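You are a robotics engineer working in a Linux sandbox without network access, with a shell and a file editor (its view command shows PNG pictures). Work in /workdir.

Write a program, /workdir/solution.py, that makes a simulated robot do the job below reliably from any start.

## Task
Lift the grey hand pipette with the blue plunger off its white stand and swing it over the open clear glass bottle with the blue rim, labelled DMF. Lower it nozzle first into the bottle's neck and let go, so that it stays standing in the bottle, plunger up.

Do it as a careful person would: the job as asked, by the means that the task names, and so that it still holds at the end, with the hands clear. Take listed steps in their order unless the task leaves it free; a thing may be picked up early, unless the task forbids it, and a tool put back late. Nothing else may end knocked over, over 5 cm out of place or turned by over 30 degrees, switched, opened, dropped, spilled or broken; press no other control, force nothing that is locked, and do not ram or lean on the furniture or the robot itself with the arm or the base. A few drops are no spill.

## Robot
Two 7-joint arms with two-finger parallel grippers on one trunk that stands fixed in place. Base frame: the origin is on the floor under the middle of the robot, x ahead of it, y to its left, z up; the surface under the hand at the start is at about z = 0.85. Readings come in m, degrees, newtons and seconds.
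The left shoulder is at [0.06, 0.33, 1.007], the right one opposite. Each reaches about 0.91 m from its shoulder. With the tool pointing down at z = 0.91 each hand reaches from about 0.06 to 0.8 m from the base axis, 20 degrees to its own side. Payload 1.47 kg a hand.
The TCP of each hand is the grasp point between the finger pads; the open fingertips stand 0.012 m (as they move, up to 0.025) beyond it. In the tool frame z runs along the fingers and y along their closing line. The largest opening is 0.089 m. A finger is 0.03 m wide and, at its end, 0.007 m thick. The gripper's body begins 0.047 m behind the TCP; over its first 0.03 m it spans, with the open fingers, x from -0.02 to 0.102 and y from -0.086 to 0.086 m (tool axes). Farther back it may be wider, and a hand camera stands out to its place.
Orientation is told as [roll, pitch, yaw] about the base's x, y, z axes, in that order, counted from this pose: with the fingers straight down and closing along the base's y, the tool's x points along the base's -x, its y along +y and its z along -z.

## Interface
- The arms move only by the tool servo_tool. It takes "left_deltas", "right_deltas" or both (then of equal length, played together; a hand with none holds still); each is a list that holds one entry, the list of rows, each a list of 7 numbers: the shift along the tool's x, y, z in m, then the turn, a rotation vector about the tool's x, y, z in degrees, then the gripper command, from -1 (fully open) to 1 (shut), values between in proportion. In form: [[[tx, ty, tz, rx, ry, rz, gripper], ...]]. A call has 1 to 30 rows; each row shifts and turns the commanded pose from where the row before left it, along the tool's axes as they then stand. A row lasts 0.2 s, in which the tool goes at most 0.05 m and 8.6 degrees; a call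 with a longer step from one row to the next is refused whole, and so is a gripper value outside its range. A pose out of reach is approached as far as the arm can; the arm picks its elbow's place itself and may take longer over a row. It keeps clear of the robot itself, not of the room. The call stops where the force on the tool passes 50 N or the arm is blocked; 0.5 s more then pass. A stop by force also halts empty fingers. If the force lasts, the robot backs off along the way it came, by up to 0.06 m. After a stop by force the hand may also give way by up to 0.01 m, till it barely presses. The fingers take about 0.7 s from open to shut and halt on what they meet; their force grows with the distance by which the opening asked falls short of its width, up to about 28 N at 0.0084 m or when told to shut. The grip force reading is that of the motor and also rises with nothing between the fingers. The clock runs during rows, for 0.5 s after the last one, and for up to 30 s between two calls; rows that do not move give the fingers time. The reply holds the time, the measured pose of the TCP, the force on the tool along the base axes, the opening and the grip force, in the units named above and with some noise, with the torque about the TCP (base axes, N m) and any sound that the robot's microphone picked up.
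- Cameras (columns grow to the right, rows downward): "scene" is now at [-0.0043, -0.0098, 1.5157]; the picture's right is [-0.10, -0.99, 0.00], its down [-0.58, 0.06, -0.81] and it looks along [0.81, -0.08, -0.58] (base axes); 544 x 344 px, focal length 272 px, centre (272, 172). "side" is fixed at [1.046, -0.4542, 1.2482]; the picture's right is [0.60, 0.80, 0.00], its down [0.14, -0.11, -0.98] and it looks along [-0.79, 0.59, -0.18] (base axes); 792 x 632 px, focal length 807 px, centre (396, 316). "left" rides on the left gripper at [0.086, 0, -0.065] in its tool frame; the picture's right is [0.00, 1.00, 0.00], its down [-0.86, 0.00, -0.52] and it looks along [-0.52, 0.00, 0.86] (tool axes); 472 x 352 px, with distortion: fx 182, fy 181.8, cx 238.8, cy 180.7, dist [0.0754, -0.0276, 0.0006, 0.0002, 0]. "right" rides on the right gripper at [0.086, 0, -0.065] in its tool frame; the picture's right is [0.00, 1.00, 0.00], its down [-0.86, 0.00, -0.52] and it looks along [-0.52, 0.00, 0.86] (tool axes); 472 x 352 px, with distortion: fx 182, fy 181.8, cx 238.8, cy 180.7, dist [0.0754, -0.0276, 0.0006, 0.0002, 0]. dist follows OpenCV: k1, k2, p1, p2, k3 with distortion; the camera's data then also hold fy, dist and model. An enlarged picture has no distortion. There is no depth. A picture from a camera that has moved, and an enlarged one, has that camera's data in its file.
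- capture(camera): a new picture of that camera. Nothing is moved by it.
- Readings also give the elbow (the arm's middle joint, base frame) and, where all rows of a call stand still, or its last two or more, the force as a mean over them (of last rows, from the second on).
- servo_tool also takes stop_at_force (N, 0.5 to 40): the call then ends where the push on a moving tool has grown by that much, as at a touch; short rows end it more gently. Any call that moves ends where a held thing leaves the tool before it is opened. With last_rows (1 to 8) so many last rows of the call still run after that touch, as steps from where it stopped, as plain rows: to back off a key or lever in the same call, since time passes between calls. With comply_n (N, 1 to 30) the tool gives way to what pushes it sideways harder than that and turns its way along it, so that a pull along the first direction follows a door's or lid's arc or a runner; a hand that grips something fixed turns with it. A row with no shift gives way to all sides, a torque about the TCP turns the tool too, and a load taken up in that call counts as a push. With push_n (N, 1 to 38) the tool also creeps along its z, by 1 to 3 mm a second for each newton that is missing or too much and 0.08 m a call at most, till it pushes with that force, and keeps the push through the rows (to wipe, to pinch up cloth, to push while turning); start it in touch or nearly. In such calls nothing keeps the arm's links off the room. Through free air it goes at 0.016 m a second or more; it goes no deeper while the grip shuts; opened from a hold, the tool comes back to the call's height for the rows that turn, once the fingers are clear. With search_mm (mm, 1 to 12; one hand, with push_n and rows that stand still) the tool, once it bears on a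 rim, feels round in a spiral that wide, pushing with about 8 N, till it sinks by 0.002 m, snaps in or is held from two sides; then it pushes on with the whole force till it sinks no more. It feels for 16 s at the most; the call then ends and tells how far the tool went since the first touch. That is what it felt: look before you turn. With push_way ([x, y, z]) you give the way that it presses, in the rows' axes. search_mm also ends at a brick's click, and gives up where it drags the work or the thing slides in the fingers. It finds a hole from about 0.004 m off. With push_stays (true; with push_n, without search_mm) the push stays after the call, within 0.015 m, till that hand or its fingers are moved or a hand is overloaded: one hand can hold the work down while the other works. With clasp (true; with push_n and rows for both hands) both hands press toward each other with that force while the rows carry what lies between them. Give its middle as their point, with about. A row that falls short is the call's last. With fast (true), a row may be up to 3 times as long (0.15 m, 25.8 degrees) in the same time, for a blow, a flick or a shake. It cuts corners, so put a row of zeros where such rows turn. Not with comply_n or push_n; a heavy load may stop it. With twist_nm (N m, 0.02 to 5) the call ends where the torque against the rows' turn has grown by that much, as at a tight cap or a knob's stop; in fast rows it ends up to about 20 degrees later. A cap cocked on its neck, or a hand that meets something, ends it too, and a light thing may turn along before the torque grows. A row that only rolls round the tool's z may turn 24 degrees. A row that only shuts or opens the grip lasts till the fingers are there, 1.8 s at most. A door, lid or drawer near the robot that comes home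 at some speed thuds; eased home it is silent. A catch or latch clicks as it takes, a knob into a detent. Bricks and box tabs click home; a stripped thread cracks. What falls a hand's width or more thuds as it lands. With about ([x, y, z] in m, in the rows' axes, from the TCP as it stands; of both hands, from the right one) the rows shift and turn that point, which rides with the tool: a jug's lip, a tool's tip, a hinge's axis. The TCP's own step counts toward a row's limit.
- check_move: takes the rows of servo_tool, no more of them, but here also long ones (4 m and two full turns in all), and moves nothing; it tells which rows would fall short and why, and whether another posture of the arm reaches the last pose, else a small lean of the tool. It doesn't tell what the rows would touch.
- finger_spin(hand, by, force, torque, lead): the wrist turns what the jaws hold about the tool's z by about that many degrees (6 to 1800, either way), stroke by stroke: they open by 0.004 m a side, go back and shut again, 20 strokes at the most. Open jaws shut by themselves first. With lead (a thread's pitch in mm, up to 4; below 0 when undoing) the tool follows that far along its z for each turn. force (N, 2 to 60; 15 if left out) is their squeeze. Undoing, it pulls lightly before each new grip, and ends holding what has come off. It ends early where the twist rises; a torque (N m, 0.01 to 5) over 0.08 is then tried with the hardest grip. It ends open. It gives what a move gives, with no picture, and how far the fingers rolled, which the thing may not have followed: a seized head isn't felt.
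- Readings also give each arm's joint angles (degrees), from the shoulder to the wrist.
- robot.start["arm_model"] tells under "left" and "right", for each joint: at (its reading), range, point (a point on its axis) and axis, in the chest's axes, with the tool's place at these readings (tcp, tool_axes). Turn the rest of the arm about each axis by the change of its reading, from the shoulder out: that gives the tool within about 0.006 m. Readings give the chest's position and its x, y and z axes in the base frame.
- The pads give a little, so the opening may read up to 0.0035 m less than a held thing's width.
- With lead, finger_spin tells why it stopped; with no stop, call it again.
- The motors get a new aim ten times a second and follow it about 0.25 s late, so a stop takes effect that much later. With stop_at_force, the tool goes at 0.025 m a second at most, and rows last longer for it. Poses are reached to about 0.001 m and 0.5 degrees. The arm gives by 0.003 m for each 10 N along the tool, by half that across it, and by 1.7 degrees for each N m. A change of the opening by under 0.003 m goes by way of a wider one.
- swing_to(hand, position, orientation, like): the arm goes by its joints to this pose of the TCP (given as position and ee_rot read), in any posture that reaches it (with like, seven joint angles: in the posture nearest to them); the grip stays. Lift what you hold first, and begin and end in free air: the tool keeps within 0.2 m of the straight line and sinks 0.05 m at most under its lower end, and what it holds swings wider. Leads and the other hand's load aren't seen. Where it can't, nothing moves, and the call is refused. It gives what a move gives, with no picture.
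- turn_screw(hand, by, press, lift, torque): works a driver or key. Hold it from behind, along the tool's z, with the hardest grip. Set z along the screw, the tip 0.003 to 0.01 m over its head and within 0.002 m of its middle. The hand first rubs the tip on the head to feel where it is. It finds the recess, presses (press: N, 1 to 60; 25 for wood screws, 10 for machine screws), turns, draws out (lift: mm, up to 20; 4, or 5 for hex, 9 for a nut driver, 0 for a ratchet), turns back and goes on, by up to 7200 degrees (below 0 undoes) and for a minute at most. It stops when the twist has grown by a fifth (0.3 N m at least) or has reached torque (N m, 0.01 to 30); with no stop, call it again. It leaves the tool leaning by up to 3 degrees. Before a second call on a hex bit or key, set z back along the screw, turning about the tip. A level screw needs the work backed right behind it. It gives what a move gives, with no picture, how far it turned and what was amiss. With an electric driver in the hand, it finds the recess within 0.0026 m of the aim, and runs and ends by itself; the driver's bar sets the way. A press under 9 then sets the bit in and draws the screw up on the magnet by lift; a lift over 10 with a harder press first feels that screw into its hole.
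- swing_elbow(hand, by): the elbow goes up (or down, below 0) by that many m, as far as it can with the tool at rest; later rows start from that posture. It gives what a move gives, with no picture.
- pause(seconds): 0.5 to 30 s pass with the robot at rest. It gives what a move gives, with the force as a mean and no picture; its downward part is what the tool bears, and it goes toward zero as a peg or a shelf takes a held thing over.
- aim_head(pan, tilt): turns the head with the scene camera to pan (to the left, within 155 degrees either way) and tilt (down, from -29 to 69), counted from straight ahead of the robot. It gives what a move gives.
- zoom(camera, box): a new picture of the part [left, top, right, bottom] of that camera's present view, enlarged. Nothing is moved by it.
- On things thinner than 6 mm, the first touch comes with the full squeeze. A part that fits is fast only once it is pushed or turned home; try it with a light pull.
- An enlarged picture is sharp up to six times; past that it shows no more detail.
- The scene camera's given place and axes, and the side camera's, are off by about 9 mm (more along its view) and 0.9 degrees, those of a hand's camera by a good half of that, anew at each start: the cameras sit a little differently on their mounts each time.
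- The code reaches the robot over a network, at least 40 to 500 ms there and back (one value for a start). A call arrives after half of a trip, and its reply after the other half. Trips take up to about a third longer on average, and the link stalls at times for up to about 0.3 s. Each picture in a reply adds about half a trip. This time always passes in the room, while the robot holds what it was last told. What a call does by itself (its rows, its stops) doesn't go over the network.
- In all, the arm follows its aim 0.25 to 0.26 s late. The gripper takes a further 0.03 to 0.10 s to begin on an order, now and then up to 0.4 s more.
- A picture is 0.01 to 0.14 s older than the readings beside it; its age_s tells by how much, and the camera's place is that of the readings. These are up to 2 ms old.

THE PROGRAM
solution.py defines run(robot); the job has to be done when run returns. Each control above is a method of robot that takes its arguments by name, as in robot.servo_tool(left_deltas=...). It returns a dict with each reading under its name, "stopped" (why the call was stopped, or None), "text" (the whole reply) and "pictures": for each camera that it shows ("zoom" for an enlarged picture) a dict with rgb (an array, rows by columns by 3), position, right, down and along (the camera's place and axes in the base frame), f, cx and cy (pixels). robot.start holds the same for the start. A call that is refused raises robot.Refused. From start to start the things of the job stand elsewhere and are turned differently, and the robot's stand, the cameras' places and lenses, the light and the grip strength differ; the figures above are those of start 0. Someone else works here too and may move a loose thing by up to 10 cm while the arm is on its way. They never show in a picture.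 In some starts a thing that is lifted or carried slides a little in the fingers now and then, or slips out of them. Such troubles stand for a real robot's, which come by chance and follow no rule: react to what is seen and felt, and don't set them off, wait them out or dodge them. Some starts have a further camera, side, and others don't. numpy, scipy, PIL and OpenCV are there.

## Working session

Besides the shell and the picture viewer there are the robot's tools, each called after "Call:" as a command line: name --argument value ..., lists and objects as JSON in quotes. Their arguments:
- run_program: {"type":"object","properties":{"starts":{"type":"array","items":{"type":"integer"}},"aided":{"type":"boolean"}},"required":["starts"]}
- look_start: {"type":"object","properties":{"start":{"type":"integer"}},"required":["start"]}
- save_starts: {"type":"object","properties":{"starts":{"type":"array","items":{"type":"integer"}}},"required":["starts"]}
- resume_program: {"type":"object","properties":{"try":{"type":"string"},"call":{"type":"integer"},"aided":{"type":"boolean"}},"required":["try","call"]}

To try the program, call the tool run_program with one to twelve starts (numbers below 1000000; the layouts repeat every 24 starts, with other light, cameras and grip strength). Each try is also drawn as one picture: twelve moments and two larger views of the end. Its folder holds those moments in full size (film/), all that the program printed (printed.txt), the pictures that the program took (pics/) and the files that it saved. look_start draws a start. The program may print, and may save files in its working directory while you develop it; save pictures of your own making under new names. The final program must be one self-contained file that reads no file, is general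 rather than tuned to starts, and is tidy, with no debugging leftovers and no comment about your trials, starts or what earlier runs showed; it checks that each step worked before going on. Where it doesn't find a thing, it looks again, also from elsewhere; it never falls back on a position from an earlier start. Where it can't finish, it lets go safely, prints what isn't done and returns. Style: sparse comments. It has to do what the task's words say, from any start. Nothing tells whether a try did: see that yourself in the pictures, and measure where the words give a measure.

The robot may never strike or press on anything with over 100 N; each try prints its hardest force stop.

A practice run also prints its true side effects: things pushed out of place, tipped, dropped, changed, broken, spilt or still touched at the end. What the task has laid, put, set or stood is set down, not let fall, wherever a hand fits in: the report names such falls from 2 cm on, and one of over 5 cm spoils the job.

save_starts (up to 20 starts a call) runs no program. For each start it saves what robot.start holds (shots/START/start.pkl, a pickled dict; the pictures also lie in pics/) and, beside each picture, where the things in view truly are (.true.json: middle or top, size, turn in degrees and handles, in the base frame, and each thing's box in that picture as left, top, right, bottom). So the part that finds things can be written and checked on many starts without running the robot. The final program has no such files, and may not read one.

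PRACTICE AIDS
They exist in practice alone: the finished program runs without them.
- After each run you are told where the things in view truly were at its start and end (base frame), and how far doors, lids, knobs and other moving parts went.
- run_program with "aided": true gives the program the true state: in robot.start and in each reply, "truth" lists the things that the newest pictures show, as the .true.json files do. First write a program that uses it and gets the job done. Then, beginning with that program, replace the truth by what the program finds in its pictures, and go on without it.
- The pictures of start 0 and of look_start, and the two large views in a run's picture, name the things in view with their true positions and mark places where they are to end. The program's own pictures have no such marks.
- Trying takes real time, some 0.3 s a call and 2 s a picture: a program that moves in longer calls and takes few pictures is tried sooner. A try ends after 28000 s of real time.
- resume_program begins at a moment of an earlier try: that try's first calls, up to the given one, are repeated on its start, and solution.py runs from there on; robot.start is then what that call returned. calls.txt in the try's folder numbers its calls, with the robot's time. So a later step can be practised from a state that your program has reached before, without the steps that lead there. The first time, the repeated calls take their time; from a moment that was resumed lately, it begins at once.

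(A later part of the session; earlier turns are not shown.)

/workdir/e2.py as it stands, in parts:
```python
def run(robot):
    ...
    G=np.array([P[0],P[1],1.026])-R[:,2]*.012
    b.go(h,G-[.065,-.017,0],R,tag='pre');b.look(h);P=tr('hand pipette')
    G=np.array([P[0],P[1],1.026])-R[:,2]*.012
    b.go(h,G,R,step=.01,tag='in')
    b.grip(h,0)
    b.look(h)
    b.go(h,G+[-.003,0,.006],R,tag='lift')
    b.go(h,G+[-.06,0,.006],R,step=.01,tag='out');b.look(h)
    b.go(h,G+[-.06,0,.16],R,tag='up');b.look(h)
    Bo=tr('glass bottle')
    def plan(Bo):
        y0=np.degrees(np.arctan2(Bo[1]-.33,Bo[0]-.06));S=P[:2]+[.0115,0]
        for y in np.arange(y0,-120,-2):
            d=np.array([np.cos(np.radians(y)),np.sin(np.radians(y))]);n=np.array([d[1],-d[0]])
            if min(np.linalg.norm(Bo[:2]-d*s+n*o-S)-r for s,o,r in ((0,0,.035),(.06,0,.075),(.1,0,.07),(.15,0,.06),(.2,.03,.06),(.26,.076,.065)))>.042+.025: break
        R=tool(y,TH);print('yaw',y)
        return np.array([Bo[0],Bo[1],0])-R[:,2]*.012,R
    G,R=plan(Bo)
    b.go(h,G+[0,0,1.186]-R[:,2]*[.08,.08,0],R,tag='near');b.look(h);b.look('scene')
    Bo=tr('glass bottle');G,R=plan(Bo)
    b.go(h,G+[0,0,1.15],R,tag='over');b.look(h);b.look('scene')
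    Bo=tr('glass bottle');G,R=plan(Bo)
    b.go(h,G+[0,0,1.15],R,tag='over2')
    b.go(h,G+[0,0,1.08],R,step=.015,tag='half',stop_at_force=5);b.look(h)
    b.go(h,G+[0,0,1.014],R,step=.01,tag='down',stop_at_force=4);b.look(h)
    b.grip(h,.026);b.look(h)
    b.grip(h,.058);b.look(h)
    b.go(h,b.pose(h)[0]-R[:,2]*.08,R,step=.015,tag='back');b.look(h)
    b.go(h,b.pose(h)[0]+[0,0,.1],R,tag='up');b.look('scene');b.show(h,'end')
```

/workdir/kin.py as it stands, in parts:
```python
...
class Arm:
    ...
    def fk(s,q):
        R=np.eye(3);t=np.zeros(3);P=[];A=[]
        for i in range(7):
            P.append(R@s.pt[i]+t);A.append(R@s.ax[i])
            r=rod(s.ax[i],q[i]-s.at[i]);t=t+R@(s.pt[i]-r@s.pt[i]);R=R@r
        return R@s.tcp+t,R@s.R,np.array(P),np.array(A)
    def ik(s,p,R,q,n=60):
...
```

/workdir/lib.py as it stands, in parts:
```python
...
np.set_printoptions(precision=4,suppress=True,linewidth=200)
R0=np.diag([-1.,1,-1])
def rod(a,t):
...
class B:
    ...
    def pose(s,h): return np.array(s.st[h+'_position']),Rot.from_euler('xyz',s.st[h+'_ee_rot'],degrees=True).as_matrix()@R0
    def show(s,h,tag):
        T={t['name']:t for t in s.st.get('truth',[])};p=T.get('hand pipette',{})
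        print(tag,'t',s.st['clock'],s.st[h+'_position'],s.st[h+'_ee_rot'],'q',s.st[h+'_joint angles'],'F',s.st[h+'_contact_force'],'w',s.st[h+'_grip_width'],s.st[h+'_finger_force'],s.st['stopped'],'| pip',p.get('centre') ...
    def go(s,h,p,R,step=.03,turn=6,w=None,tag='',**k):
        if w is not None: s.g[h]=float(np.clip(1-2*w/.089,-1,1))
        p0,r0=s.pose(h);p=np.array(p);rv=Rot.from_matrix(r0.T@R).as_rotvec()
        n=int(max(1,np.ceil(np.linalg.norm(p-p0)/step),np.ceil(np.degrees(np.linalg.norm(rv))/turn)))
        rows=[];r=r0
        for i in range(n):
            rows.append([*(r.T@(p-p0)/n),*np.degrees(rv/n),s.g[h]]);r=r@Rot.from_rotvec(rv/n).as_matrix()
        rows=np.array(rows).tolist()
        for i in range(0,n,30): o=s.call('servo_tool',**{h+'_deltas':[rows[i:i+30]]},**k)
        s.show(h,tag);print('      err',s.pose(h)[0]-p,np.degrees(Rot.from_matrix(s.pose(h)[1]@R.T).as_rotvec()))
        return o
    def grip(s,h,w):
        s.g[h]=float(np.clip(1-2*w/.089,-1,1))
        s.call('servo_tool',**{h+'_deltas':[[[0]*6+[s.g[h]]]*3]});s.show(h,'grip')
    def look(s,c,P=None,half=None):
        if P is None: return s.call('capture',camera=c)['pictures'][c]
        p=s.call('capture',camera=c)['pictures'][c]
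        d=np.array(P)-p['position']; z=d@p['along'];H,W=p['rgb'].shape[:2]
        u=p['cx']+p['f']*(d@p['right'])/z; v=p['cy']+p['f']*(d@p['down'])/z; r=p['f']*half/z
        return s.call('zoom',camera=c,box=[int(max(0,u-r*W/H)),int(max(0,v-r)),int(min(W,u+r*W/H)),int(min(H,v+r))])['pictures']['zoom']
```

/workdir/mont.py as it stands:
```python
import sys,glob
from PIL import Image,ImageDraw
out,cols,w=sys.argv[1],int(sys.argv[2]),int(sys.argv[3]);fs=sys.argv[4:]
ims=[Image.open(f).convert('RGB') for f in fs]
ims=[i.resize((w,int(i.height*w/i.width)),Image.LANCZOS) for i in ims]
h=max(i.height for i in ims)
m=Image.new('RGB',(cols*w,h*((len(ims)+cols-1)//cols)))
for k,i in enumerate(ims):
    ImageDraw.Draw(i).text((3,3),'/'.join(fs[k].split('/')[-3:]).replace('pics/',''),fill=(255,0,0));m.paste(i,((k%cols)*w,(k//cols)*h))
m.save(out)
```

Call:
run_program --starts '[2,4,5]' --aided true

```text
start 2: the program ran to its end; ended at 51 s after 36 calls; force stops 0; side effects: none; picture: runs/005_start2/film.png
truly, at the start (base frame, m): hand pipette middle [0.5, -0.17, 0.985], turned -90.0 degrees; glass bottle middle [0.846, 0.124, 0.921], turned -38.0 degrees; pipette plunger middle [0.5, -0.17, 1.096], slid to -0.0 (shut 0.0, open 0.014); pipette stand middle [0.5, -0.17, 0.959], turned -90.0 degrees; glass vial middle [0.67, 0.153, 0.943], turned -75.0 degrees; glass vial middle [0.67, 0.17, 0.943], turned -62.0 degrees; glass vial middle [0.67, 0.137, 0.943], turned -88.0 degrees; glass vial middle [0.67, 0.186, 0.943], turned -99.0 degrees; glass vial middle [0.67, 0.121, 0.943], turned -101.0 degrees; glass vial middle [0.67, 0.202, 0.943], turned -86.0 degrees; glass vial middle [0.67, 0.105, 0.943], turned -64.0 degrees; glass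 vial middle [0.67, 0.218, 0.943], turned -73.0 degrees; glass vial middle [0.67, 0.089, 0.943], turned -77.0 degrees; used pipette tip middle [0.567, 0.093, 0.853], turned -160.0 degrees; glass vial middle [0.691, 0.153, 0.943], turned -72.0 degrees; glass vial middle [0.691, 0.17, 0.943], turned -109.0 degrees
truly, at the end (base frame, m): hand pipette middle [0.846, 0.126, 0.946], turned -93.0 degrees; glass bottle middle [0.846, 0.124, 0.921], turned -38.0 degrees; pipette plunger middle [0.85, 0.107, 1.054], slid to -0.0 (shut 0.0, open 0.014); glass vial middle [0.732, 0.137, 0.943], turned -79.0 degrees; glass vial middle [0.732, 0.153, 0.943], turned -66.0 degrees; glass vial middle [0.732, 0.17, 0.943], turned -103.0 degrees; glass vial middle [0.711, 0.137, 0.943], turned -82.0 degrees; glass vial middle [0.711, 0.153, 0.943], turned -69.0 degrees; glass vial middle [0.732, 0.186, 0.943], turned -90.0 degrees; glass vial middle [0.711, 0.17, 0.943], turned -106.0 degrees; glass vial middle [0.732, 0.202, 0.943], turned -77.0 degrees; glass vial middle [0.711, 0.186, 0.943], turned -93.0 degrees; glass vial middle [0.691, 0.137, 0.943], turned -85.0 degrees; glass vial middle [0.691, 0.153, 0.943], turned -72.0 degrees; glass vial middle [0.691, 0.17, 0.943], turned -109.0 degrees; glass vial middle [0.711, 0.202, 0.943], turned -80.0 degrees
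truly, parts that move: pipette plunger slides from 0 (shut) to 14 (open) mm: -0 at the start, -0 to -0 on the way, -0 at the end; tip drawer slides from 0 (shut) to 380 (open) mm: 0 at the start, 0 to 0 on the way, 0 at the end; shaker dial turns from 0 (shut) to 140 (open) degrees: 0 at the start, 0 to 0 on the way, 0 at the end
615, 0.1433, 1.1921] [0.0, 75.1, 165.0] q [9.0, 16.2, 12.5, 100.4, 29.9, -13.3, -31.1] F [-0.4, 0.1, -0.6] w 0.0209 28.3 None | pip [0.773, 0.14, 1.149] 180 bot [0.846, 0.124, 0.921] None
      err [ 0.0015 -0.0032  0.003 ] [-0.0256 -0.0967 -0.3139]
yaw -14.686137869967839
over t 33.2 [0.835, 0.1296, 1.1533] [-0.5, 75.2, 165.0] q [14.7, 32.9, 5.5, 81.9, 28.6, -11.4, -29.9] F [0.6, 0.6, -0.8] w 0.0209 27.8 None | pip [0.847, 0.127, 1.11] 180 bot [0.846, 0.124, 0.921] None
      err [0.0002 0.0027 0.0002] [ 0.073  -0.2263  0.1693]
yaw -14.686137869967839
over2 t 34.9 [0.8352, 0.1263, 1.1529] [-0.1, 74.7, 165.3] q [16.2, 33.0, 3.6, 81.4, 29.2, -10.4, -29.4] F [0.1, -0.1, -0.6] w 0.0209 27.9 None | pip [0.846, 0.123, 1.11] 180 bot [0.846, 0.124, 0.921] None
      err [ 0.0004 -0.0006 -0.0002] [0.1014 0.2836 0.0827]
half t 38.5 [0.8342, 0.1274, 1.0835] [-0.5, 75.1, 164.6] q [5.9, 38.2, 17.7, 86.9, 21.6, -21.2, -29.6] F [-0.5, -0.5, -0.8] w 0.0209 28.4 None | pip [0.846, 0.124, 1.041] 180 bot [0.846, 0.124, 0.921] None
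      err [-0.0006  0.0005  0.0004] [ 0.0986 -0.1301 -0.2308]
down t 42.3 [0.8356, 0.1262, 1.0172] [0.7, 75.1, 166.1] q [3.3, 45.3, 21.5, 88.2, 16.0, -29.0, -27.6] F [0.0, 0.6, -1.2] w 0.0209 28.1 None | pip [0.847, 0.123, 0.974] 180 bot [0.846, 0.124, 0.921] None
      err [ 0.0008 -0.0007  0.0001] [-0.1997 -0.0523  0.1098]
grip t 44.4 [0.8357, 0.1263, 1.0172] [0.7, 75.1, 166.1] q [3.2, 45.3, 21.5, 88.2, 16.0, -28.9, -27.5] F [-0.4, 1.2, -0.5] w 0.0328 26.8 None | pip [0.846, 0.131, 0.946] 174 bot [0.846, 0.124, 0.921] None
grip t 46.5 [0.8357, 0.1263, 1.0172] [0.7, 75.1, 166.1] q [3.3, 45.3, 21.5, 88.2, 16.0, -28.9, -27.5] F [0.6, -0.2, -0.3] w 0.0576 0.1 None | pip [0.846, 0.126, 0.946] 170 bot [0.846, 0.124, 0.921] None
back t 48.8 [0.7606, 0.1459, 1.0372] [0.7, 75.1, 166.1] q [-4.1, 31.0, 26.6, 110.5, 13.1, -35.8, -22.3] F [-0.3, -0.2, -0.8] w 0.0576 0.0 None | pip [0.846, 0.126, 0.946] 170 bot [0.846, 0.124, 0.921] None
      err [-0.0004  0.     -0.0007] [-0.1997 -0.0523  0.1098]
up t 50.8 [0.7601, 0.1451, 1.1373] [-1.0, 75.0, 164.4] q [0.7, 19.9, 21.4, 106.1, 21.5, -21.9, -25.6] F [0.9, -1.1, -0.5] w 0.0576 0.1 None | pip [0.846, 0.126, 0.946] 170 bot [0.846, 0.124, 0.921] None
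      err [-0.0005 -0.0008  0.0001] [ 0.2498 -0.0676  0.0521]
end t 50.8 [0.7601, 0.1451, 1.1373] [-1.0, 75.0, 164.4] q [0.7, 19.9, 21.4, 106.1, 21.5, -21.9, -25.6] F [0.9, -1.1, -0.5] w 0.0576 0.1 None | pip [0.846, 0.126, 0.946] 170 bot [0.846, 0.124, 0.921] None

start 4: the program ran to its end; ended at 46 s after 36 calls; force stops 0; side effects: pipette stand was pushed out of place; hand pipette is still touched; picture: runs/005_start4/film.png
truly, at the start (base frame, m): hand pipette middle [0.55, -0.12, 0.985], turned -90.0 degrees; glass bottle middle [0.659, -0.132, 0.921], turned -2.0 degrees; pipette plunger middle [0.55, -0.12, 1.096], slid to -0.0 (shut 0.0, open 0.014); pipette stand middle [0.55, -0.12, 0.959], turned -90.0 degrees
truly, at the end (base frame, m): hand pipette middle [0.632, -0.082, 1.126], turned -126.0 degrees; glass bottle middle [0.663, -0.136, 0.921], turned -1.0 degrees; pipette plunger middle [0.698, -0.1, 1.212], slid to -0.0 (shut 0.0, open 0.014); pipette stand middle [0.575, -0.072, 0.959], turned -118.0 degrees; sample pot cap middle [0.669, 0.054, 0.901], turned -90.0 degrees; sample pot middle [0.669, 0.054, 0.877], turned -90.0 degrees; used pipette tip middle [0.617, 0.143, 0.853], turned -160.0 degrees; bottle cap middle [0.875, -0.012, 0.862], turned -90.0 degrees; vial rack middle [0.751, 0.215, 0.93], turned -90.0 degrees; tube cap middle [0.7, -0.416, 0.964], turned 175.0 degrees; sample tube middle [0.7, -0.416, 0.91], turned 175.0 degrees; tube cap middle [0.7, -0.458, 0.964], turned 175.0 degrees; bottle cap middle [0.969, -0.013, 0.862], turned -90.0 degrees
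truly, parts that move: pipette plunger slides from 0 (shut) to 14 (open) mm: -0 at the start, -0 to -0 on the way, -0 at the end; tip drawer slides from 0 (shut) to 380 (open) mm: 0 at the start, 0 to 0 on the way, 0 at the end
132, 0.922] [0.616, -0.077, 0.981]
      err [-0.0354 -0.0096 -0.0011] [ 0.1103  0.2915 16.6833]
yaw -119.59627114721198
over t 33.7 [0.6667, -0.0663, 1.1854] [0.4, 74.9, 76.9] q [4.5, 67.3, 72.4, 20.5, 6.6, 83.6, -72.1] F [-1.6, 0.8, -0.7] w 0.0207 28.3 None | pip [0.664, -0.078, 1.141] 180 bot [0.66, -0.133, 0.922] [0.616, -0.078, 0.98]
      err [0.001  0.0556 0.0323] [ 0.1314  0.0605 16.11  ]
yaw -119.65617199366241
over2 t 35.5 [0.6653, -0.0679, 1.1841] [0.4, 74.8, 76.7] q [6.5, 67.9, 72.0, 17.2, 6.3, 85.1, -71.9] F [-0.2, -0.3, -0.1] w 0.0207 27.9 None | pip [0.662, -0.08, 1.14] 180 bot [0.661, -0.133, 0.922] [0.615, -0.079, 0.98]
      err [-0.0004  0.055   0.031 ] [ 0.225   0.0238 15.97  ]
half t 36.5 [0.6636, -0.0701, 1.1795] [1.2, 74.9, 76.9] q [6.2, 68.2, 72.0, 18.0, 6.5, 85.1, -72.3] F [-0.6, 0.5, -0.6] w 0.0207 28.2 None | pip [0.66, -0.082, 1.136] 180 bot [0.661, -0.134, 0.922] [0.614, -0.081, 0.98]
      err [-0.0021  0.0528  0.0964] [ 0.2073  0.2545 15.3973]
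down t 38.3 [0.6626, -0.0738, 1.1674] [1.3, 74.8, 75.9] q [2.7, 68.8, 76.7, 24.5, 3.1, 82.6, -73.0] F [-1.4, -0.5, -0.6] w 0.0207 27.6 None | pip [0.659, -0.086, 1.123] 180 bot [0.661, -0.136, 0.922] [0.613, -0.083, 0.979]
      err [-0.0031  0.0491  0.1503] [ 0.3126  0.2404 14.301 ]
grip t 40.5 [0.6623, -0.0738, 1.1673] [1.9, 74.8, 76.4] q [2.7, 68.8, 76.6, 24.5, 3.2, 82.7, -72.9] F [-0.5, -0.2, 0.1] w 0.0267 2.2 None | pip [0.647, -0.091, 1.112] 166 bot [0.663, -0.136, 0.921] [0.606, -0.086, 0.971]
grip t 42.5 [0.6628, -0.0736, 1.1671] [1.9, 74.8, 76.5] q [3.1, 68.9, 76.6, 23.7, 3.1, 83.0, -72.8] F [-1.5, -0.1, -1.2] w 0.0587 0.1 None | pip [0.634, -0.081, 1.126] 141 bot [0.663, -0.136, 0.921] [0.575, -0.072, 0.959]
back t 43.8 [0.6626, -0.0724, 1.1671] [2.0, 74.8, 76.5] q [3.0, 68.9, 76.6, 23.7, 3.1, 83.1, -72.9] F [-0.3, -0.1, -0.3] w 0.0587 0.1 None | pip [0.634, -0.08, 1.126] 141 bot [0.663, -0.136, 0.921] [0.575, -0.072, 0.959]
      err [-0.0384 -0.066  -0.0207] [ 0.3785  0.412  14.2251]
up t 45.2 [0.6618, -0.0726, 1.1677] [2.1, 74.7, 76.5] q [2.8, 68.7, 76.6, 24.1, 3.2, 83.1, -72.8] F [-0.8, -0.6, -0.7] w 0.0587 0.1 None | pip [0.632, -0.082, 1.126] 142 bot [0.663, -0.136, 0.921] [0.575, -0.072, 0.959]
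      err [-0.0008 -0.0002 -0.0994] [ 0.482  0.401 14.129]
end t 45.2 [0.6618, -0.0726, 1.1677] [2.1, 74.7, 76.5] q [2.8, 68.7, 76.6, 24.1, 3.2, 83.1, -72.8] F [-0.8, -0.6, -0.7] w 0.0587 0.1 None | pip [0.632, -0.082, 1.126] 142 bot [0.663, -0.136, 0.921] [0.575, -0.072, 0.959]

start 5: the program ran to its end; ended at 41 s after 36 calls; force stops 0; side effects: none; picture: runs/005_start5/film.png
truly, at the start (base frame, m): hand pipette middle [0.5, -0.17, 0.985], turned -90.0 degrees; glass bottle middle [0.613, -0.086, 0.921], turned 88.0 degrees; pipette plunger middle [0.5, -0.17, 1.096], slid to -0.0 (shut 0.0, open 0.014); sample pot cap middle [0.619, 0.004, 0.901], turned -90.0 degrees; used pipette tip middle [0.567, 0.093, 0.853], turned -160.0 degrees; pipette stand middle [0.5, -0.17, 0.959], turned -90.0 degrees; sample pot middle [0.619, 0.004, 0.877], turned -90.0 degrees; vial rack middle [0.701, 0.165, 0.93], turned -90.0 degrees
truly, at the end (base frame, m): hand pipette middle [0.612, -0.086, 0.946], turned -121.0 degrees; glass bottle middle [0.613, -0.086, 0.921], turned 88.0 degrees; pipette plunger middle [0.63, -0.086, 1.055], slid to -0.0 (shut 0.0, open 0.014); sample pot cap middle [0.619, 0.004, 0.901], turned -90.0 degrees; glass vial middle [0.67, 0.089, 0.943], turned -77.0 degrees; glass vial middle [0.67, 0.105, 0.943], turned -64.0 degrees; glass vial middle [0.67, 0.121, 0.943], turned -101.0 degrees; pipette stand middle [0.5, -0.17, 0.959], turned -90.0 degrees; sample pot middle [0.619, 0.004, 0.877], turned -90.0 degrees; used pipette tip middle [0.567, 0.093, 0.853], turned -160.0 degrees; vial rack middle [0.701, 0.165, 0.93], turned -90.0 degrees; bottle cap middle [0.825, -0.062, 0.862], turned -90.0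 degrees
truly, parts that move: pipette plunger slides from 0 (shut) to 14 (open) mm: -0 at the start, -0 to -0 on the way, -0 at the end; tip drawer slides from 0 (shut) to 380 (open) mm: 0 at the start, 0 to 0 on the way, 0 at the end; shaker dial turns from 0 (shut) to 140 (open) degrees: 0 at the start, 0 to 0 on the way, 0 at the end
0.0009  0.0002 -0.0007] [-0.3031  0.0409 -0.017 ]
yaw -48.95269495744808
over t 26.3 [0.6058, -0.0775, 1.1529] [-1.1, 75.0, 129.6] q [150.5, -26.0, -105.4, 115.9, 4.3, -17.4, -29.9] F [0.3, -0.4, -1.4] w 0.0204 28.2 None | pip [0.613, -0.086, 1.106] 180 bot [0.613, -0.086, 0.921] [0.5, -0.17, 0.959]
      err [ 0.0004 -0.0002 -0.0002] [ 0.1842 -0.2171 -0.3848]
yaw -48.95269495744808
over2 t 27.2 [0.6054, -0.0777, 1.1537] [1.4, 75.1, 132.6] q [150.8, -25.5, -105.6, 115.9, 5.0, -17.6, -29.4] F [0.5, 0.0, -0.8] w 0.0204 28.3 None | pip [0.612, -0.086, 1.107] 180 bot [0.613, -0.086, 0.921] [0.5, -0.17, 0.959]
      err [ 0.     -0.0004  0.0006] [-0.3153  0.2025  0.2001]
half t 30.7 [0.604, -0.0774, 1.0825] [-1.1, 75.0, 130.1] q [156.9, -32.7, -111.8, 120.6, 2.9, -27.4, -33.7] F [-0.1, 0.4, -0.9] w 0.0204 28.2 None | pip [0.611, -0.085, 1.036] 180 bot [0.613, -0.086, 0.921] [0.5, -0.17, 0.959]
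      err [-0.0014 -0.0001 -0.0006] [ 0.1852 -0.2162  0.1152]
down t 34.1 [0.6058, -0.077, 1.0164] [1.6, 74.9, 132.7] q [161.4, -42.0, -116.8, 121.9, -0.3, -35.0, -37.7] F [0.9, -0.1, 0.4] w 0.0204 27.4 None | pip [0.613, -0.085, 0.97] 180 bot [0.613, -0.086, 0.921] [0.5, -0.17, 0.959]
      err [ 0.0004  0.0003 -0.0007] [-0.2029  0.3761  0.1076]
grip t 35.5 [0.606, -0.0769, 1.0166] [1.6, 74.9, 132.7] q [161.4, -42.0, -116.8, 121.9, -0.3, -35.0, -37.7] F [-0.3, 0.0, -1.0] w 0.0258 0.0 None | pip [0.612, -0.078, 0.951] 175 bot [0.613, -0.086, 0.921] [0.5, -0.17, 0.959]
grip t 37.2 [0.606, -0.0769, 1.0165] [1.6, 74.9, 132.7] q [161.4, -42.0, -116.8, 121.9, -0.2, -35.0, -37.7] F [0.4, 0.0, -0.1] w 0.0576 0.1 None | pip [0.612, -0.086, 0.946] 171 bot [0.613, -0.086, 0.921] [0.5, -0.17, 0.959]
back t 39.3 [0.5551, -0.0185, 1.0382] [-1.3, 74.8, 129.6] q [140.1, -33.9, -102.7, 138.1, -5.4, -36.2, -31.5] F [-1.3, 0.9, 0.5] w 0.0576 0.0 None | pip [0.612, -0.086, 0.946] 171 bot [0.613, -0.086, 0.921] [0.5, -0.17, 0.959]
      err [-0.0002  0.0001  0.001 ] [ 0.3716 -0.1288 -0.1922]
up t 40.7 [0.5545, -0.0183, 1.1384] [0.0, 75.2, 131.0] q [119.8, -26.2, -80.8, 133.4, -3.8, -21.7, -23.6] F [-0.4, 0.0, 0.5] w 0.0576 0.0 None | pip [0.612, -0.086, 0.946] 171 bot [0.613, -0.086, 0.921] [0.5, -0.17, 0.959]
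      err [-0.0006  0.0002  0.0002] [-0.1509 -0.1313 -0.0473]
end t 40.7 [0.5545, -0.0183, 1.1384] [0.0, 75.2, 131.0] q [119.8, -26.2, -80.8, 133.4, -3.8, -21.7, -23.6] F [-0.4, 0.0, 0.5] w 0.0576 0.0 None | pip [0.612, -0.086, 0.946] 171 bot [0.613, -0.086, 0.921] [0.5, -0.17, 0.959]
```

```bash
cd /workdir; for s in 2 4 5; do echo == $s; grep -v "err\|^park" runs/005_start$s/printed.txt | head -11 | sed 's/ F .* w / w /' | cut -c1-230; done;  python3 mont.py pics/m.png 4 400 $(ls runs/005_start2/pics/*_left.png | tail -n +2)
```

```text
== 2
looked t 5.7 [0.2806, 0.4498, 1.2808] [0.0, 0.0, 0.0] q [61.7, -45.2, -30.9, 83.9, -29.8, 132.8, -162.5] w 0.0888 0.0 None | pip [0.5, -0.17, 0.985] 180 bot [0.846, 0.124, 0.921] None
swing t 10.8 [0.4195, 0.1, 1.2502] [-0.5, 60.2, 164.5] q [90.7, -22.0, -22.2, 106.1, 119.0, -62.2, -113.9] w 0.0888 0.1 None | pip [0.5, -0.17, 0.985] 180 bot [0.846, 0.124, 0.921] None
view t 13.5 [0.3673, -0.1346, 1.1135] [1.3, 74.7, 166.5] q [93.7, 18.3, -11.6, 106.2, 94.0, -61.4, -58.8] w 0.0498 0.0 None | pip [0.5, -0.17, 0.985] 180 bot [0.846, 0.124, 0.921] [0.5, -0.17, 0.959]
pre t 15.4 [0.4242, -0.1501, 1.0294] [0.5, 75.2, 165.4] q [88.6, 29.5, -13.7, 108.7, 82.9, -55.1, -42.3] w 0.0498 0.0 None | pip [0.5, -0.17, 0.985] 180 bot [0.846, 0.124, 0.921] [0.5, -0.17, 0.959]
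in t 17.9 [0.4887, -0.1668, 1.0284] [0.3, 75.1, 165.2] q [82.4, 35.7, -15.2, 98.3, 81.9, -48.5, -45.8] w 0.0498 0.0 None | pip [0.5, -0.17, 0.985] 180 bot [0.846, 0.124, 0.921] [0.5, -0.17, 0.959]
grip t 19.7 [0.4885, -0.1669, 1.0288] [-1.4, 75.0, 163.5] q [82.4, 35.6, -15.2, 98.1, 82.3, -48.5, -46.7] w 0.0209 27.7 None | pip [0.5, -0.17, 0.986] 180 bot [0.846, 0.124, 0.921] [0.5, -0.17, 0.959]
lift t 21.0 [0.4859, -0.1671, 1.0341] [0.9, 74.6, 165.7] q [82.4, 34.7, -14.8, 97.9, 83.3, -48.3, -47.8] w 0.0209 27.9 None | pip [0.497, -0.17, 0.991] 179 bot [0.846, 0.124, 0.921] [0.5, -0.17, 0.959]
out t 22.9 [0.4284, -0.1677, 1.0353] [0.4, 75.1, 165.7] q [88.9, 32.5, -14.5, 101.8, 86.8, -54.2, -47.2] w 0.0209 28.1 None | pip [0.44, -0.171, 0.992] 180 bot [0.846, 0.124, 0.921] [0.5, -0.17, 0.959]
up t 25.2 [0.4283, -0.1672, 1.1894] [0.1, 75.0, 165.3] q [83.5, 25.0, -8.9, 79.0, 103.1, -57.7, -83.0] w 0.0209 27.6 None | pip [0.44, -0.17, 1.146] 180 bot [0.846, 0.124, 0.921] [0.5, -0.17, 0.959]
yaw -14.686137869967839
near t 30.3 [0.7615, 0.1433, 1.1921] [0.0, 75.1, 165.0] q [9.0, 16.2, 12.5, 100.4, 29.9, -13.3, -31.1] w 0.0209 28.3 None | pip [0.773, 0.14, 1.149] 180 bot [0.846, 0.124, 0.921] None
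== 4
looked t 5.9 [0.2796, 0.4492, 1.2801] [0.0, 0.0, 0.0] q [41.7, -38.1, -29.1, 86.0, -21.9, 126.3, -175.4] w 0.0885 0.1 None | pip [0.55, -0.12, 0.985] 180 bot [0.659, -0.132, 0.921] None
swing t 11.1 [0.4202, 0.0997, 1.2497] [-0.4, 60.2, 164.6] q [91.8, -22.1, -23.0, 106.2, 118.4, -62.5, -113.4] w 0.0885 0.0 None | pip [0.55, -0.12, 0.985] 180 bot [0.659, -0.132, 0.921] [0.55, -0.12, 0.959]
view t 13.4 [0.4165, -0.0844, 1.1137] [1.0, 74.9, 166.4] q [87.6, 10.8, -12.0, 117.5, 86.2, -56.7, -53.9] w 0.0501 0.0 None | pip [0.55, -0.12, 0.985] 180 bot [0.659, -0.132, 0.921] [0.55, -0.12, 0.959]
pre t 15.4 [0.4746, -0.1007, 1.0283] [0.8, 74.8, 165.7] q [84.1, 24.2, -17.2, 118.9, 72.0, -50.7, -33.9] w 0.0501 0.1 None | pip [0.55, -0.12, 0.985] 180 bot [0.659, -0.132, 0.921] [0.55, -0.12, 0.959]
in t 18.1 [0.5382, -0.1173, 1.0295] [-0.7, 75.0, 164.1] q [78.5, 31.1, -19.2, 108.2, 69.7, -43.9, -35.7] w 0.0501 0.0 None | pip [0.55, -0.12, 0.985] 180 bot [0.659, -0.132, 0.921] [0.55, -0.12, 0.959]
grip t 20.3 [0.538, -0.1173, 1.0296] [-0.6, 75.1, 164.2] q [78.5, 31.0, -19.1, 108.3, 69.7, -43.9, -35.7] w 0.0207 27.8 None | pip [0.55, -0.121, 0.985] 180 bot [0.659, -0.132, 0.921] [0.55, -0.12, 0.959]
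lift t 21.7 [0.5356, -0.1172, 1.0344] [-0.6, 75.0, 164.2] q [78.8, 30.3, -19.1, 108.2, 70.6, -43.9, -36.9] w 0.0207 27.6 None | pip [0.547, -0.12, 0.99] 180 bot [0.659, -0.132, 0.921] [0.55, -0.12, 0.959]
out t 23.7 [0.4791, -0.1171, 1.0363] [-0.6, 75.0, 164.6] q [83.6, 26.4, -16.4, 113.2, 75.5, -50.0, -38.8] w 0.0207 28.2 None | pip [0.491, -0.12, 0.992] 180 bot [0.659, -0.132, 0.921] [0.55, -0.12, 0.959]
up t 26.1 [0.4788, -0.1165, 1.1901] [1.1, 75.2, 166.2] q [80.7, 17.3, -13.1, 91.3, 98.5, -49.8, -78.4] w 0.0207 27.6 None | pip [0.491, -0.12, 1.146] 180 bot [0.659, -0.132, 0.921] [0.55, -0.12, 0.959]
yaw -119.64248031479654
near t 31.9 [0.6676, -0.0644, 1.188] [1.2, 75.0, 78.2] q [0.1, 65.5, 72.6, 28.1, 8.3, 80.0, -72.3] w 0.0207 27.8 None | pip [0.665, -0.076, 1.144] 180 bot [0.66, -0.132, 0.922] [0.616, -0.077, 0.981]
== 5
looked t 5.1 [0.2796, 0.4501, 1.2786] [0.0, 0.0, 0.0] q [50.7, -41.5, -30.4, 85.7, -25.5, 128.8, -169.7] w 0.089 0.1 None | pip [0.5, -0.17, 0.985] 180 bot [0.613, -0.086, 0.921] None
swing t 10.3 [0.4196, 0.1002, 1.2498] [0.0, 60.1, 164.9] q [90.9, -22.1, -22.4, 106.1, 119.0, -62.2, -113.8] w 0.089 0.0 None | pip [0.5, -0.17, 0.985] 180 bot [0.613, -0.086, 0.921] [0.5, -0.17, 0.959]
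view t 12.9 [0.3686, -0.1343, 1.1131] [0.1, 74.9, 165.6] q [93.3, 18.5, -11.2, 106.2, 93.7, -61.6, -58.8] w 0.0501 0.0 None | pip [0.5, -0.17, 0.985] 180 bot [0.613, -0.086, 0.921] [0.5, -0.17, 0.959]
pre t 14.4 [0.4236, -0.1496, 1.0286] [0.0, 74.9, 164.9] q [88.3, 29.3, -13.2, 108.8, 83.1, -55.2, -42.6] w 0.0501 0.0 None | pip [0.5, -0.17, 0.985] 180 bot [0.613, -0.086, 0.921] [0.5, -0.17, 0.959]
in t 16.5 [0.4887, -0.1688, 1.0295] [-0.1, 74.8, 164.7] q [83.4, 35.9, -16.5, 97.6, 83.1, -47.6, -46.8] w 0.0501 0.0 None | pip [0.5, -0.17, 0.985] 180 bot [0.613, -0.086, 0.921] [0.5, -0.17, 0.959]
grip t 18.0 [0.4887, -0.1684, 1.0296] [0.0, 74.8, 164.8] q [83.4, 35.8, -16.5, 97.7, 83.1, -47.6, -46.7] w 0.0209 27.7 None | pip [0.5, -0.172, 0.986] 180 bot [0.613, -0.086, 0.921] [0.5, -0.17, 0.959]
lift t 18.9 [0.4855, -0.167, 1.0344] [-0.6, 75.3, 164.3] q [83.8, 35.1, -16.5, 98.3, 82.9, -48.2, -46.8] w 0.0209 28.1 None | pip [0.497, -0.17, 0.991] 179 bot [0.613, -0.086, 0.921] [0.5, -0.17, 0.959]
out t 20.7 [0.4282, -0.1669, 1.0367] [-0.3, 75.0, 164.8] q [88.2, 31.9, -13.7, 102.2, 86.4, -54.3, -47.6] w 0.0209 28.1 None | pip [0.439, -0.17, 0.993] 180 bot [0.613, -0.086, 0.921] [0.5, -0.17, 0.959]
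up t 22.6 [0.4294, -0.1668, 1.1886] [-0.5, 74.9, 164.6] q [83.0, 24.9, -8.3, 79.3, 102.8, -57.6, -83.0] w 0.0209 27.8 None | pip [0.44, -0.17, 1.145] 180 bot [0.613, -0.086, 0.921] [0.5, -0.17, 0.959]
yaw -48.95269495744808
near t 24.9 [0.5555, -0.0188, 1.1884] [0.9, 75.2, 131.9] q [111.4, -24.9, -70.2, 128.8, 2.0, -13.9, -25.7] w 0.0204 27.9 None | pip [0.563, -0.027, 1.142] 180 bot [0.613, -0.086, 0.921] [0.5, -0.17, 0.959]
```

View /workdir/pics/m.png

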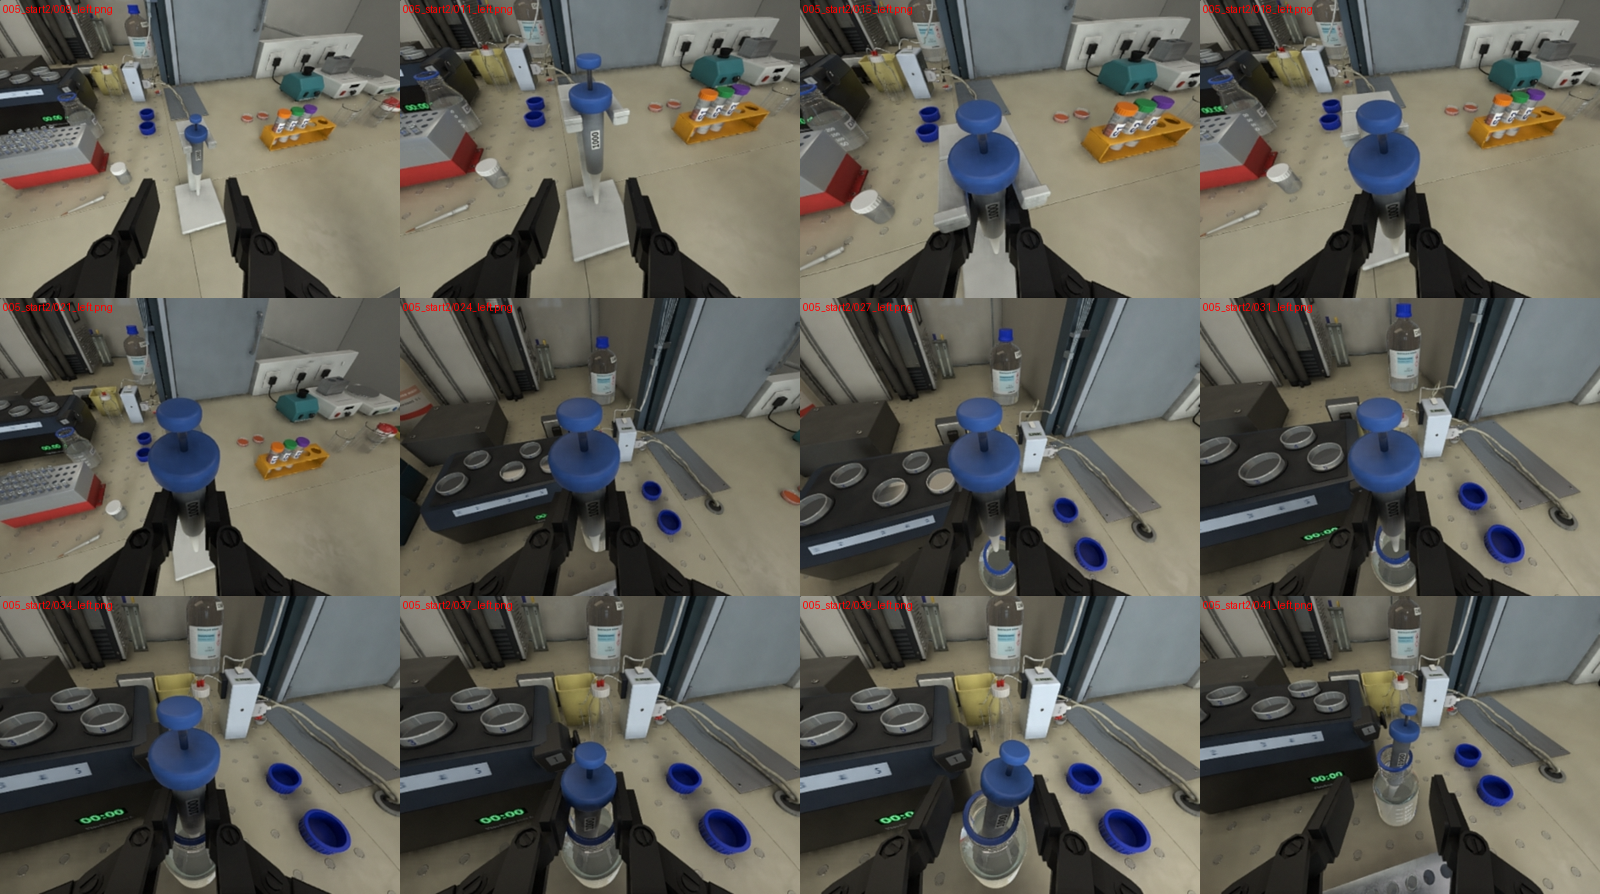

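```bash
cd /workdir; cat > fitik.py <<'E'
import re,glob
from kin import *
np.set_printoptions(precision=2,suppress=True,linewidth=200)
st=pickle.load(open('shots/5/start.pkl','rb'));a=Arm(st,'left')
for s in (2,5,4):
    Q=[]
    for l in open(f'runs/005_start{s}/printed.txt'):
        m=re.match(r'(\w+) t .* q (\[.*?\])',l)
        if m and m[1] not in('park','looked'): Q.append((m[1],np.radians(eval(m[2]))))
    for (n0,q0),(n1,q1) in zip(Q,Q[1:]):
        p0,R0_,_,_=a.fk(q0);p1,R1,P1,_=a.fk(q1);q=q0.copy()
        if np.linalg.norm(p1-p0)<.02: continue
        rv=Rot.from_matrix(R0_.T@R1).as_rotvec()
        for t in np.linspace(0,1,40)[1:]:
            q,ok=a.ik(p0+(p1-p0)*t,R0_@Rot.from_rotvec(rv*t).as_matrix(),q)
        P=a.fk(q)[2]
        print(s,n1,np.degrees(q-q1).round(),'elbow',P1[3],P[3],'wrist',P1[4],P[4])
E
python3 fitik.py
```

```text
2 view [-1. -0.  1.  0. -0. -0.  0.] elbow [0.06 0.19 1.27] [0.06 0.19 1.27] wrist [ 0.11 -0.13  1.14] [ 0.11 -0.13  1.14]
2 pre [ 1.  0. -1.  0.  0.  0.  0.] elbow [0.08 0.14 1.24] [0.08 0.14 1.24] wrist [ 0.17 -0.13  1.04] [ 0.17 -0.13  1.04]
2 in [ 0.  0. -1.  0.  0.  0.  0.] elbow [0.1  0.12 1.22] [0.1  0.12 1.22] wrist [ 0.23 -0.15  1.04] [ 0.23 -0.15  1.04]
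2 out [-1. -0.  2. -0. -1. -1. -0.] elbow [0.08 0.13 1.23] [0.08 0.13 1.23] wrist [ 0.17 -0.16  1.05] [ 0.17 -0.16  1.05]
2 up [ 1.  0. -2. -0.  1.  1. -0.] elbow [0.09 0.16 1.25] [0.09 0.16 1.25] wrist [ 0.18 -0.18  1.24] [ 0.18 -0.18  1.24]
2 near [ 0. -0. -0.  0. -0.  0.  0.] elbow [0.19 0.3  1.27] [0.19 0.3  1.27] wrist [0.5  0.17 1.19] [0.5  0.17 1.19]
2 over [ 0.  0.  0. -0.  1.  0. -1.] elbow [0.26 0.27 1.22] [0.26 0.27 1.22] wrist [0.58 0.16 1.15] [0.58 0.16 1.15]
2 half [-0.  0.  0. -0.  0. -0. -0.] elbow [0.28 0.29 1.21] [0.28 0.29 1.21] wrist [0.58 0.16 1.08] [0.58 0.16 1.08]
2 down [-0.  0.  0. -0.  0. -0. -0.] elbow [0.3  0.3  1.18] [0.3  0.3  1.18] wrist [0.58 0.16 1.02] [0.58 0.16 1.02]
2 back [-0.  0.  1. -0.  0. -0. -0.] elbow [0.25 0.32 1.23] [0.25 0.32 1.23] wrist [0.51 0.18 1.03] [0.51 0.18 1.03]
2 up [-0.  0.  1. -0.  1. -0. -1.] elbow [0.21 0.31 1.27] [0.21 0.31 1.27] wrist [0.5  0.18 1.14] [0.5  0.18 1.14]
5 view [-0. -0.  0.  0. -0. -0.  0.] elbow [0.06 0.19 1.27] [0.06 0.19 1.27] wrist [ 0.11 -0.13  1.14] [ 0.11 -0.13  1.14]
5 pre [ 1.  0. -1.  0.  0.  0.  0.] elbow [0.08 0.14 1.24] [0.08 0.14 1.24] wrist [ 0.17 -0.13  1.04] [ 0.17 -0.13  1.04]
5 in [-1. -0.  1. -0. -0. -1. -0.] elbow [0.1  0.12 1.21] [0.1  0.12 1.22] wrist [ 0.23 -0.16  1.04] [ 0.23 -0.16  1.04]
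5 out [ 0.  0. -1.  0.  0.  0.  0.] elbow [0.08 0.13 1.23] [0.08 0.13 1.23] wrist [ 0.17 -0.16  1.05] [ 0.17 -0.16  1.05]
5 up [ 1.  0. -2. -0.  1.  0. -0.] elbow [0.09 0.16 1.25] [0.09 0.16 1.25] wrist [ 0.18 -0.18  1.24] [ 0.18 -0.18  1.24]
5 near [-0.  0. -1. -0. -4. -0.  4.] elbow [0.15 0.41 1.28] [0.14 0.41 1.28] wrist [0.36 0.15 1.19] [0.37 0.16 1.18]
5 over [-0. -0.  0. -0.  0. -0. -1.] elbow [0.21 0.36 1.26] [0.21 0.36 1.26] wrist [0.41 0.09 1.15] [0.41 0.09 1.15]
5 half [ 0.  0. -0.  0. -0.  0.  0.] elbow [0.24 0.35 1.24] [0.24 0.35 1.24] wrist [0.4  0.09 1.09] [0.4  0.09 1.09]
5 down [ 0.  0. -0.  0. -0. -0.  0.] elbow [0.28 0.35 1.21] [0.28 0.35 1.21] wrist [0.4  0.08 1.02] [0.4  0.08 1.02]
5 back [ 0.  0. -0. -0. -0. -0.  0.] elbow [0.23 0.4  1.24] [0.23 0.4  1.24] wrist [0.36 0.15 1.04] [0.36 0.15 1.04]
5 up [ 0. -0.  0.  0.  0. -0. -0.] elbow [0.17 0.41 1.27] [0.17 0.41 1.27] wrist [0.36 0.16 1.13] [0.36 0.16 1.13]
4 view [ 3.  0. -3.  0.  0.  1.  0.] elbow [0.08 0.23 1.29] [0.07 0.22 1.29] wrist [ 0.16 -0.08  1.14] [ 0.16 -0.08  1.14]
4 pre [-2. -0.  2. -0. -0. -1. -0.] elbow [0.09 0.17 1.25] [0.1  0.17 1.25] wrist [ 0.22 -0.08  1.03] [ 0.22 -0.08  1.03]
4 in [ 0.  0. -0.  0.  0.  0.  0.] elbow [0.12 0.14 1.23] [0.11 0.14 1.23] wrist [ 0.28 -0.09  1.03] [ 0.28 -0.09  1.03]
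4 out [ 0.  0. -0.  0.  0.  0.  0.] elbow [0.09 0.16 1.25] [0.09 0.16 1.25] wrist [ 0.22 -0.1   1.04] [ 0.22 -0.1   1.04]
4 up [ 1.  0. -2.  0.  0.  0. -0.] elbow [0.09 0.2  1.27] [0.09 0.2  1.27] wrist [ 0.23 -0.13  1.24] [ 0.23 -0.13  1.24]
4 near [  17.  -10.  -87.    9.  -98. -171.  160.] elbow [0.33 0.28 1.11] [0.32 0.26 1.13] wrist [0.65 0.19 1.23] [0.66 0.2  1.2 ]
```

```bash
cd /workdir; python3 - <<'E'
l=open('lib.py').read()
l=l.replace("        print(tag,'t'","        P,R=s.pose(h);ih=(R.T@(np.array(p.get('centre',[0,0,0]))-P)*1000).round()\n        print(tag,'ih',ih,'t'").replace("T.get('pipette stand',{}).get('centre'))","T.get('pipette stand',{}).get('centre'),file=LOG,flush=True)").replace(";print('      err',s.pose(h)[0]-p,np.degrees(Rot.from_matrix(s.pose(h)[1]@R.T).as_rotvec()))","")
l=l.replace("R0=np.diag","LOG=open('log.txt','w')\nR0=np.diag")
open('lib.py','w').write(l)
e=open('e2.py').read()
e=e.replace("print('yaw',y)","pass").replace("y0,-120","y0,-80").replace("[-.06,0,.16]","[-.06,0,.205]").replace("[0,0,1.186]","[0,0,1.23]")
e=e.replace("    b.grip(h,.026);b.look(h)\n","").replace("b.grip(h,.058)","b.grip(h,.05)")
open('e2.py','w').write(e)
E
cat lib.py e2.py > solution.py
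```

```text
(no output)
```

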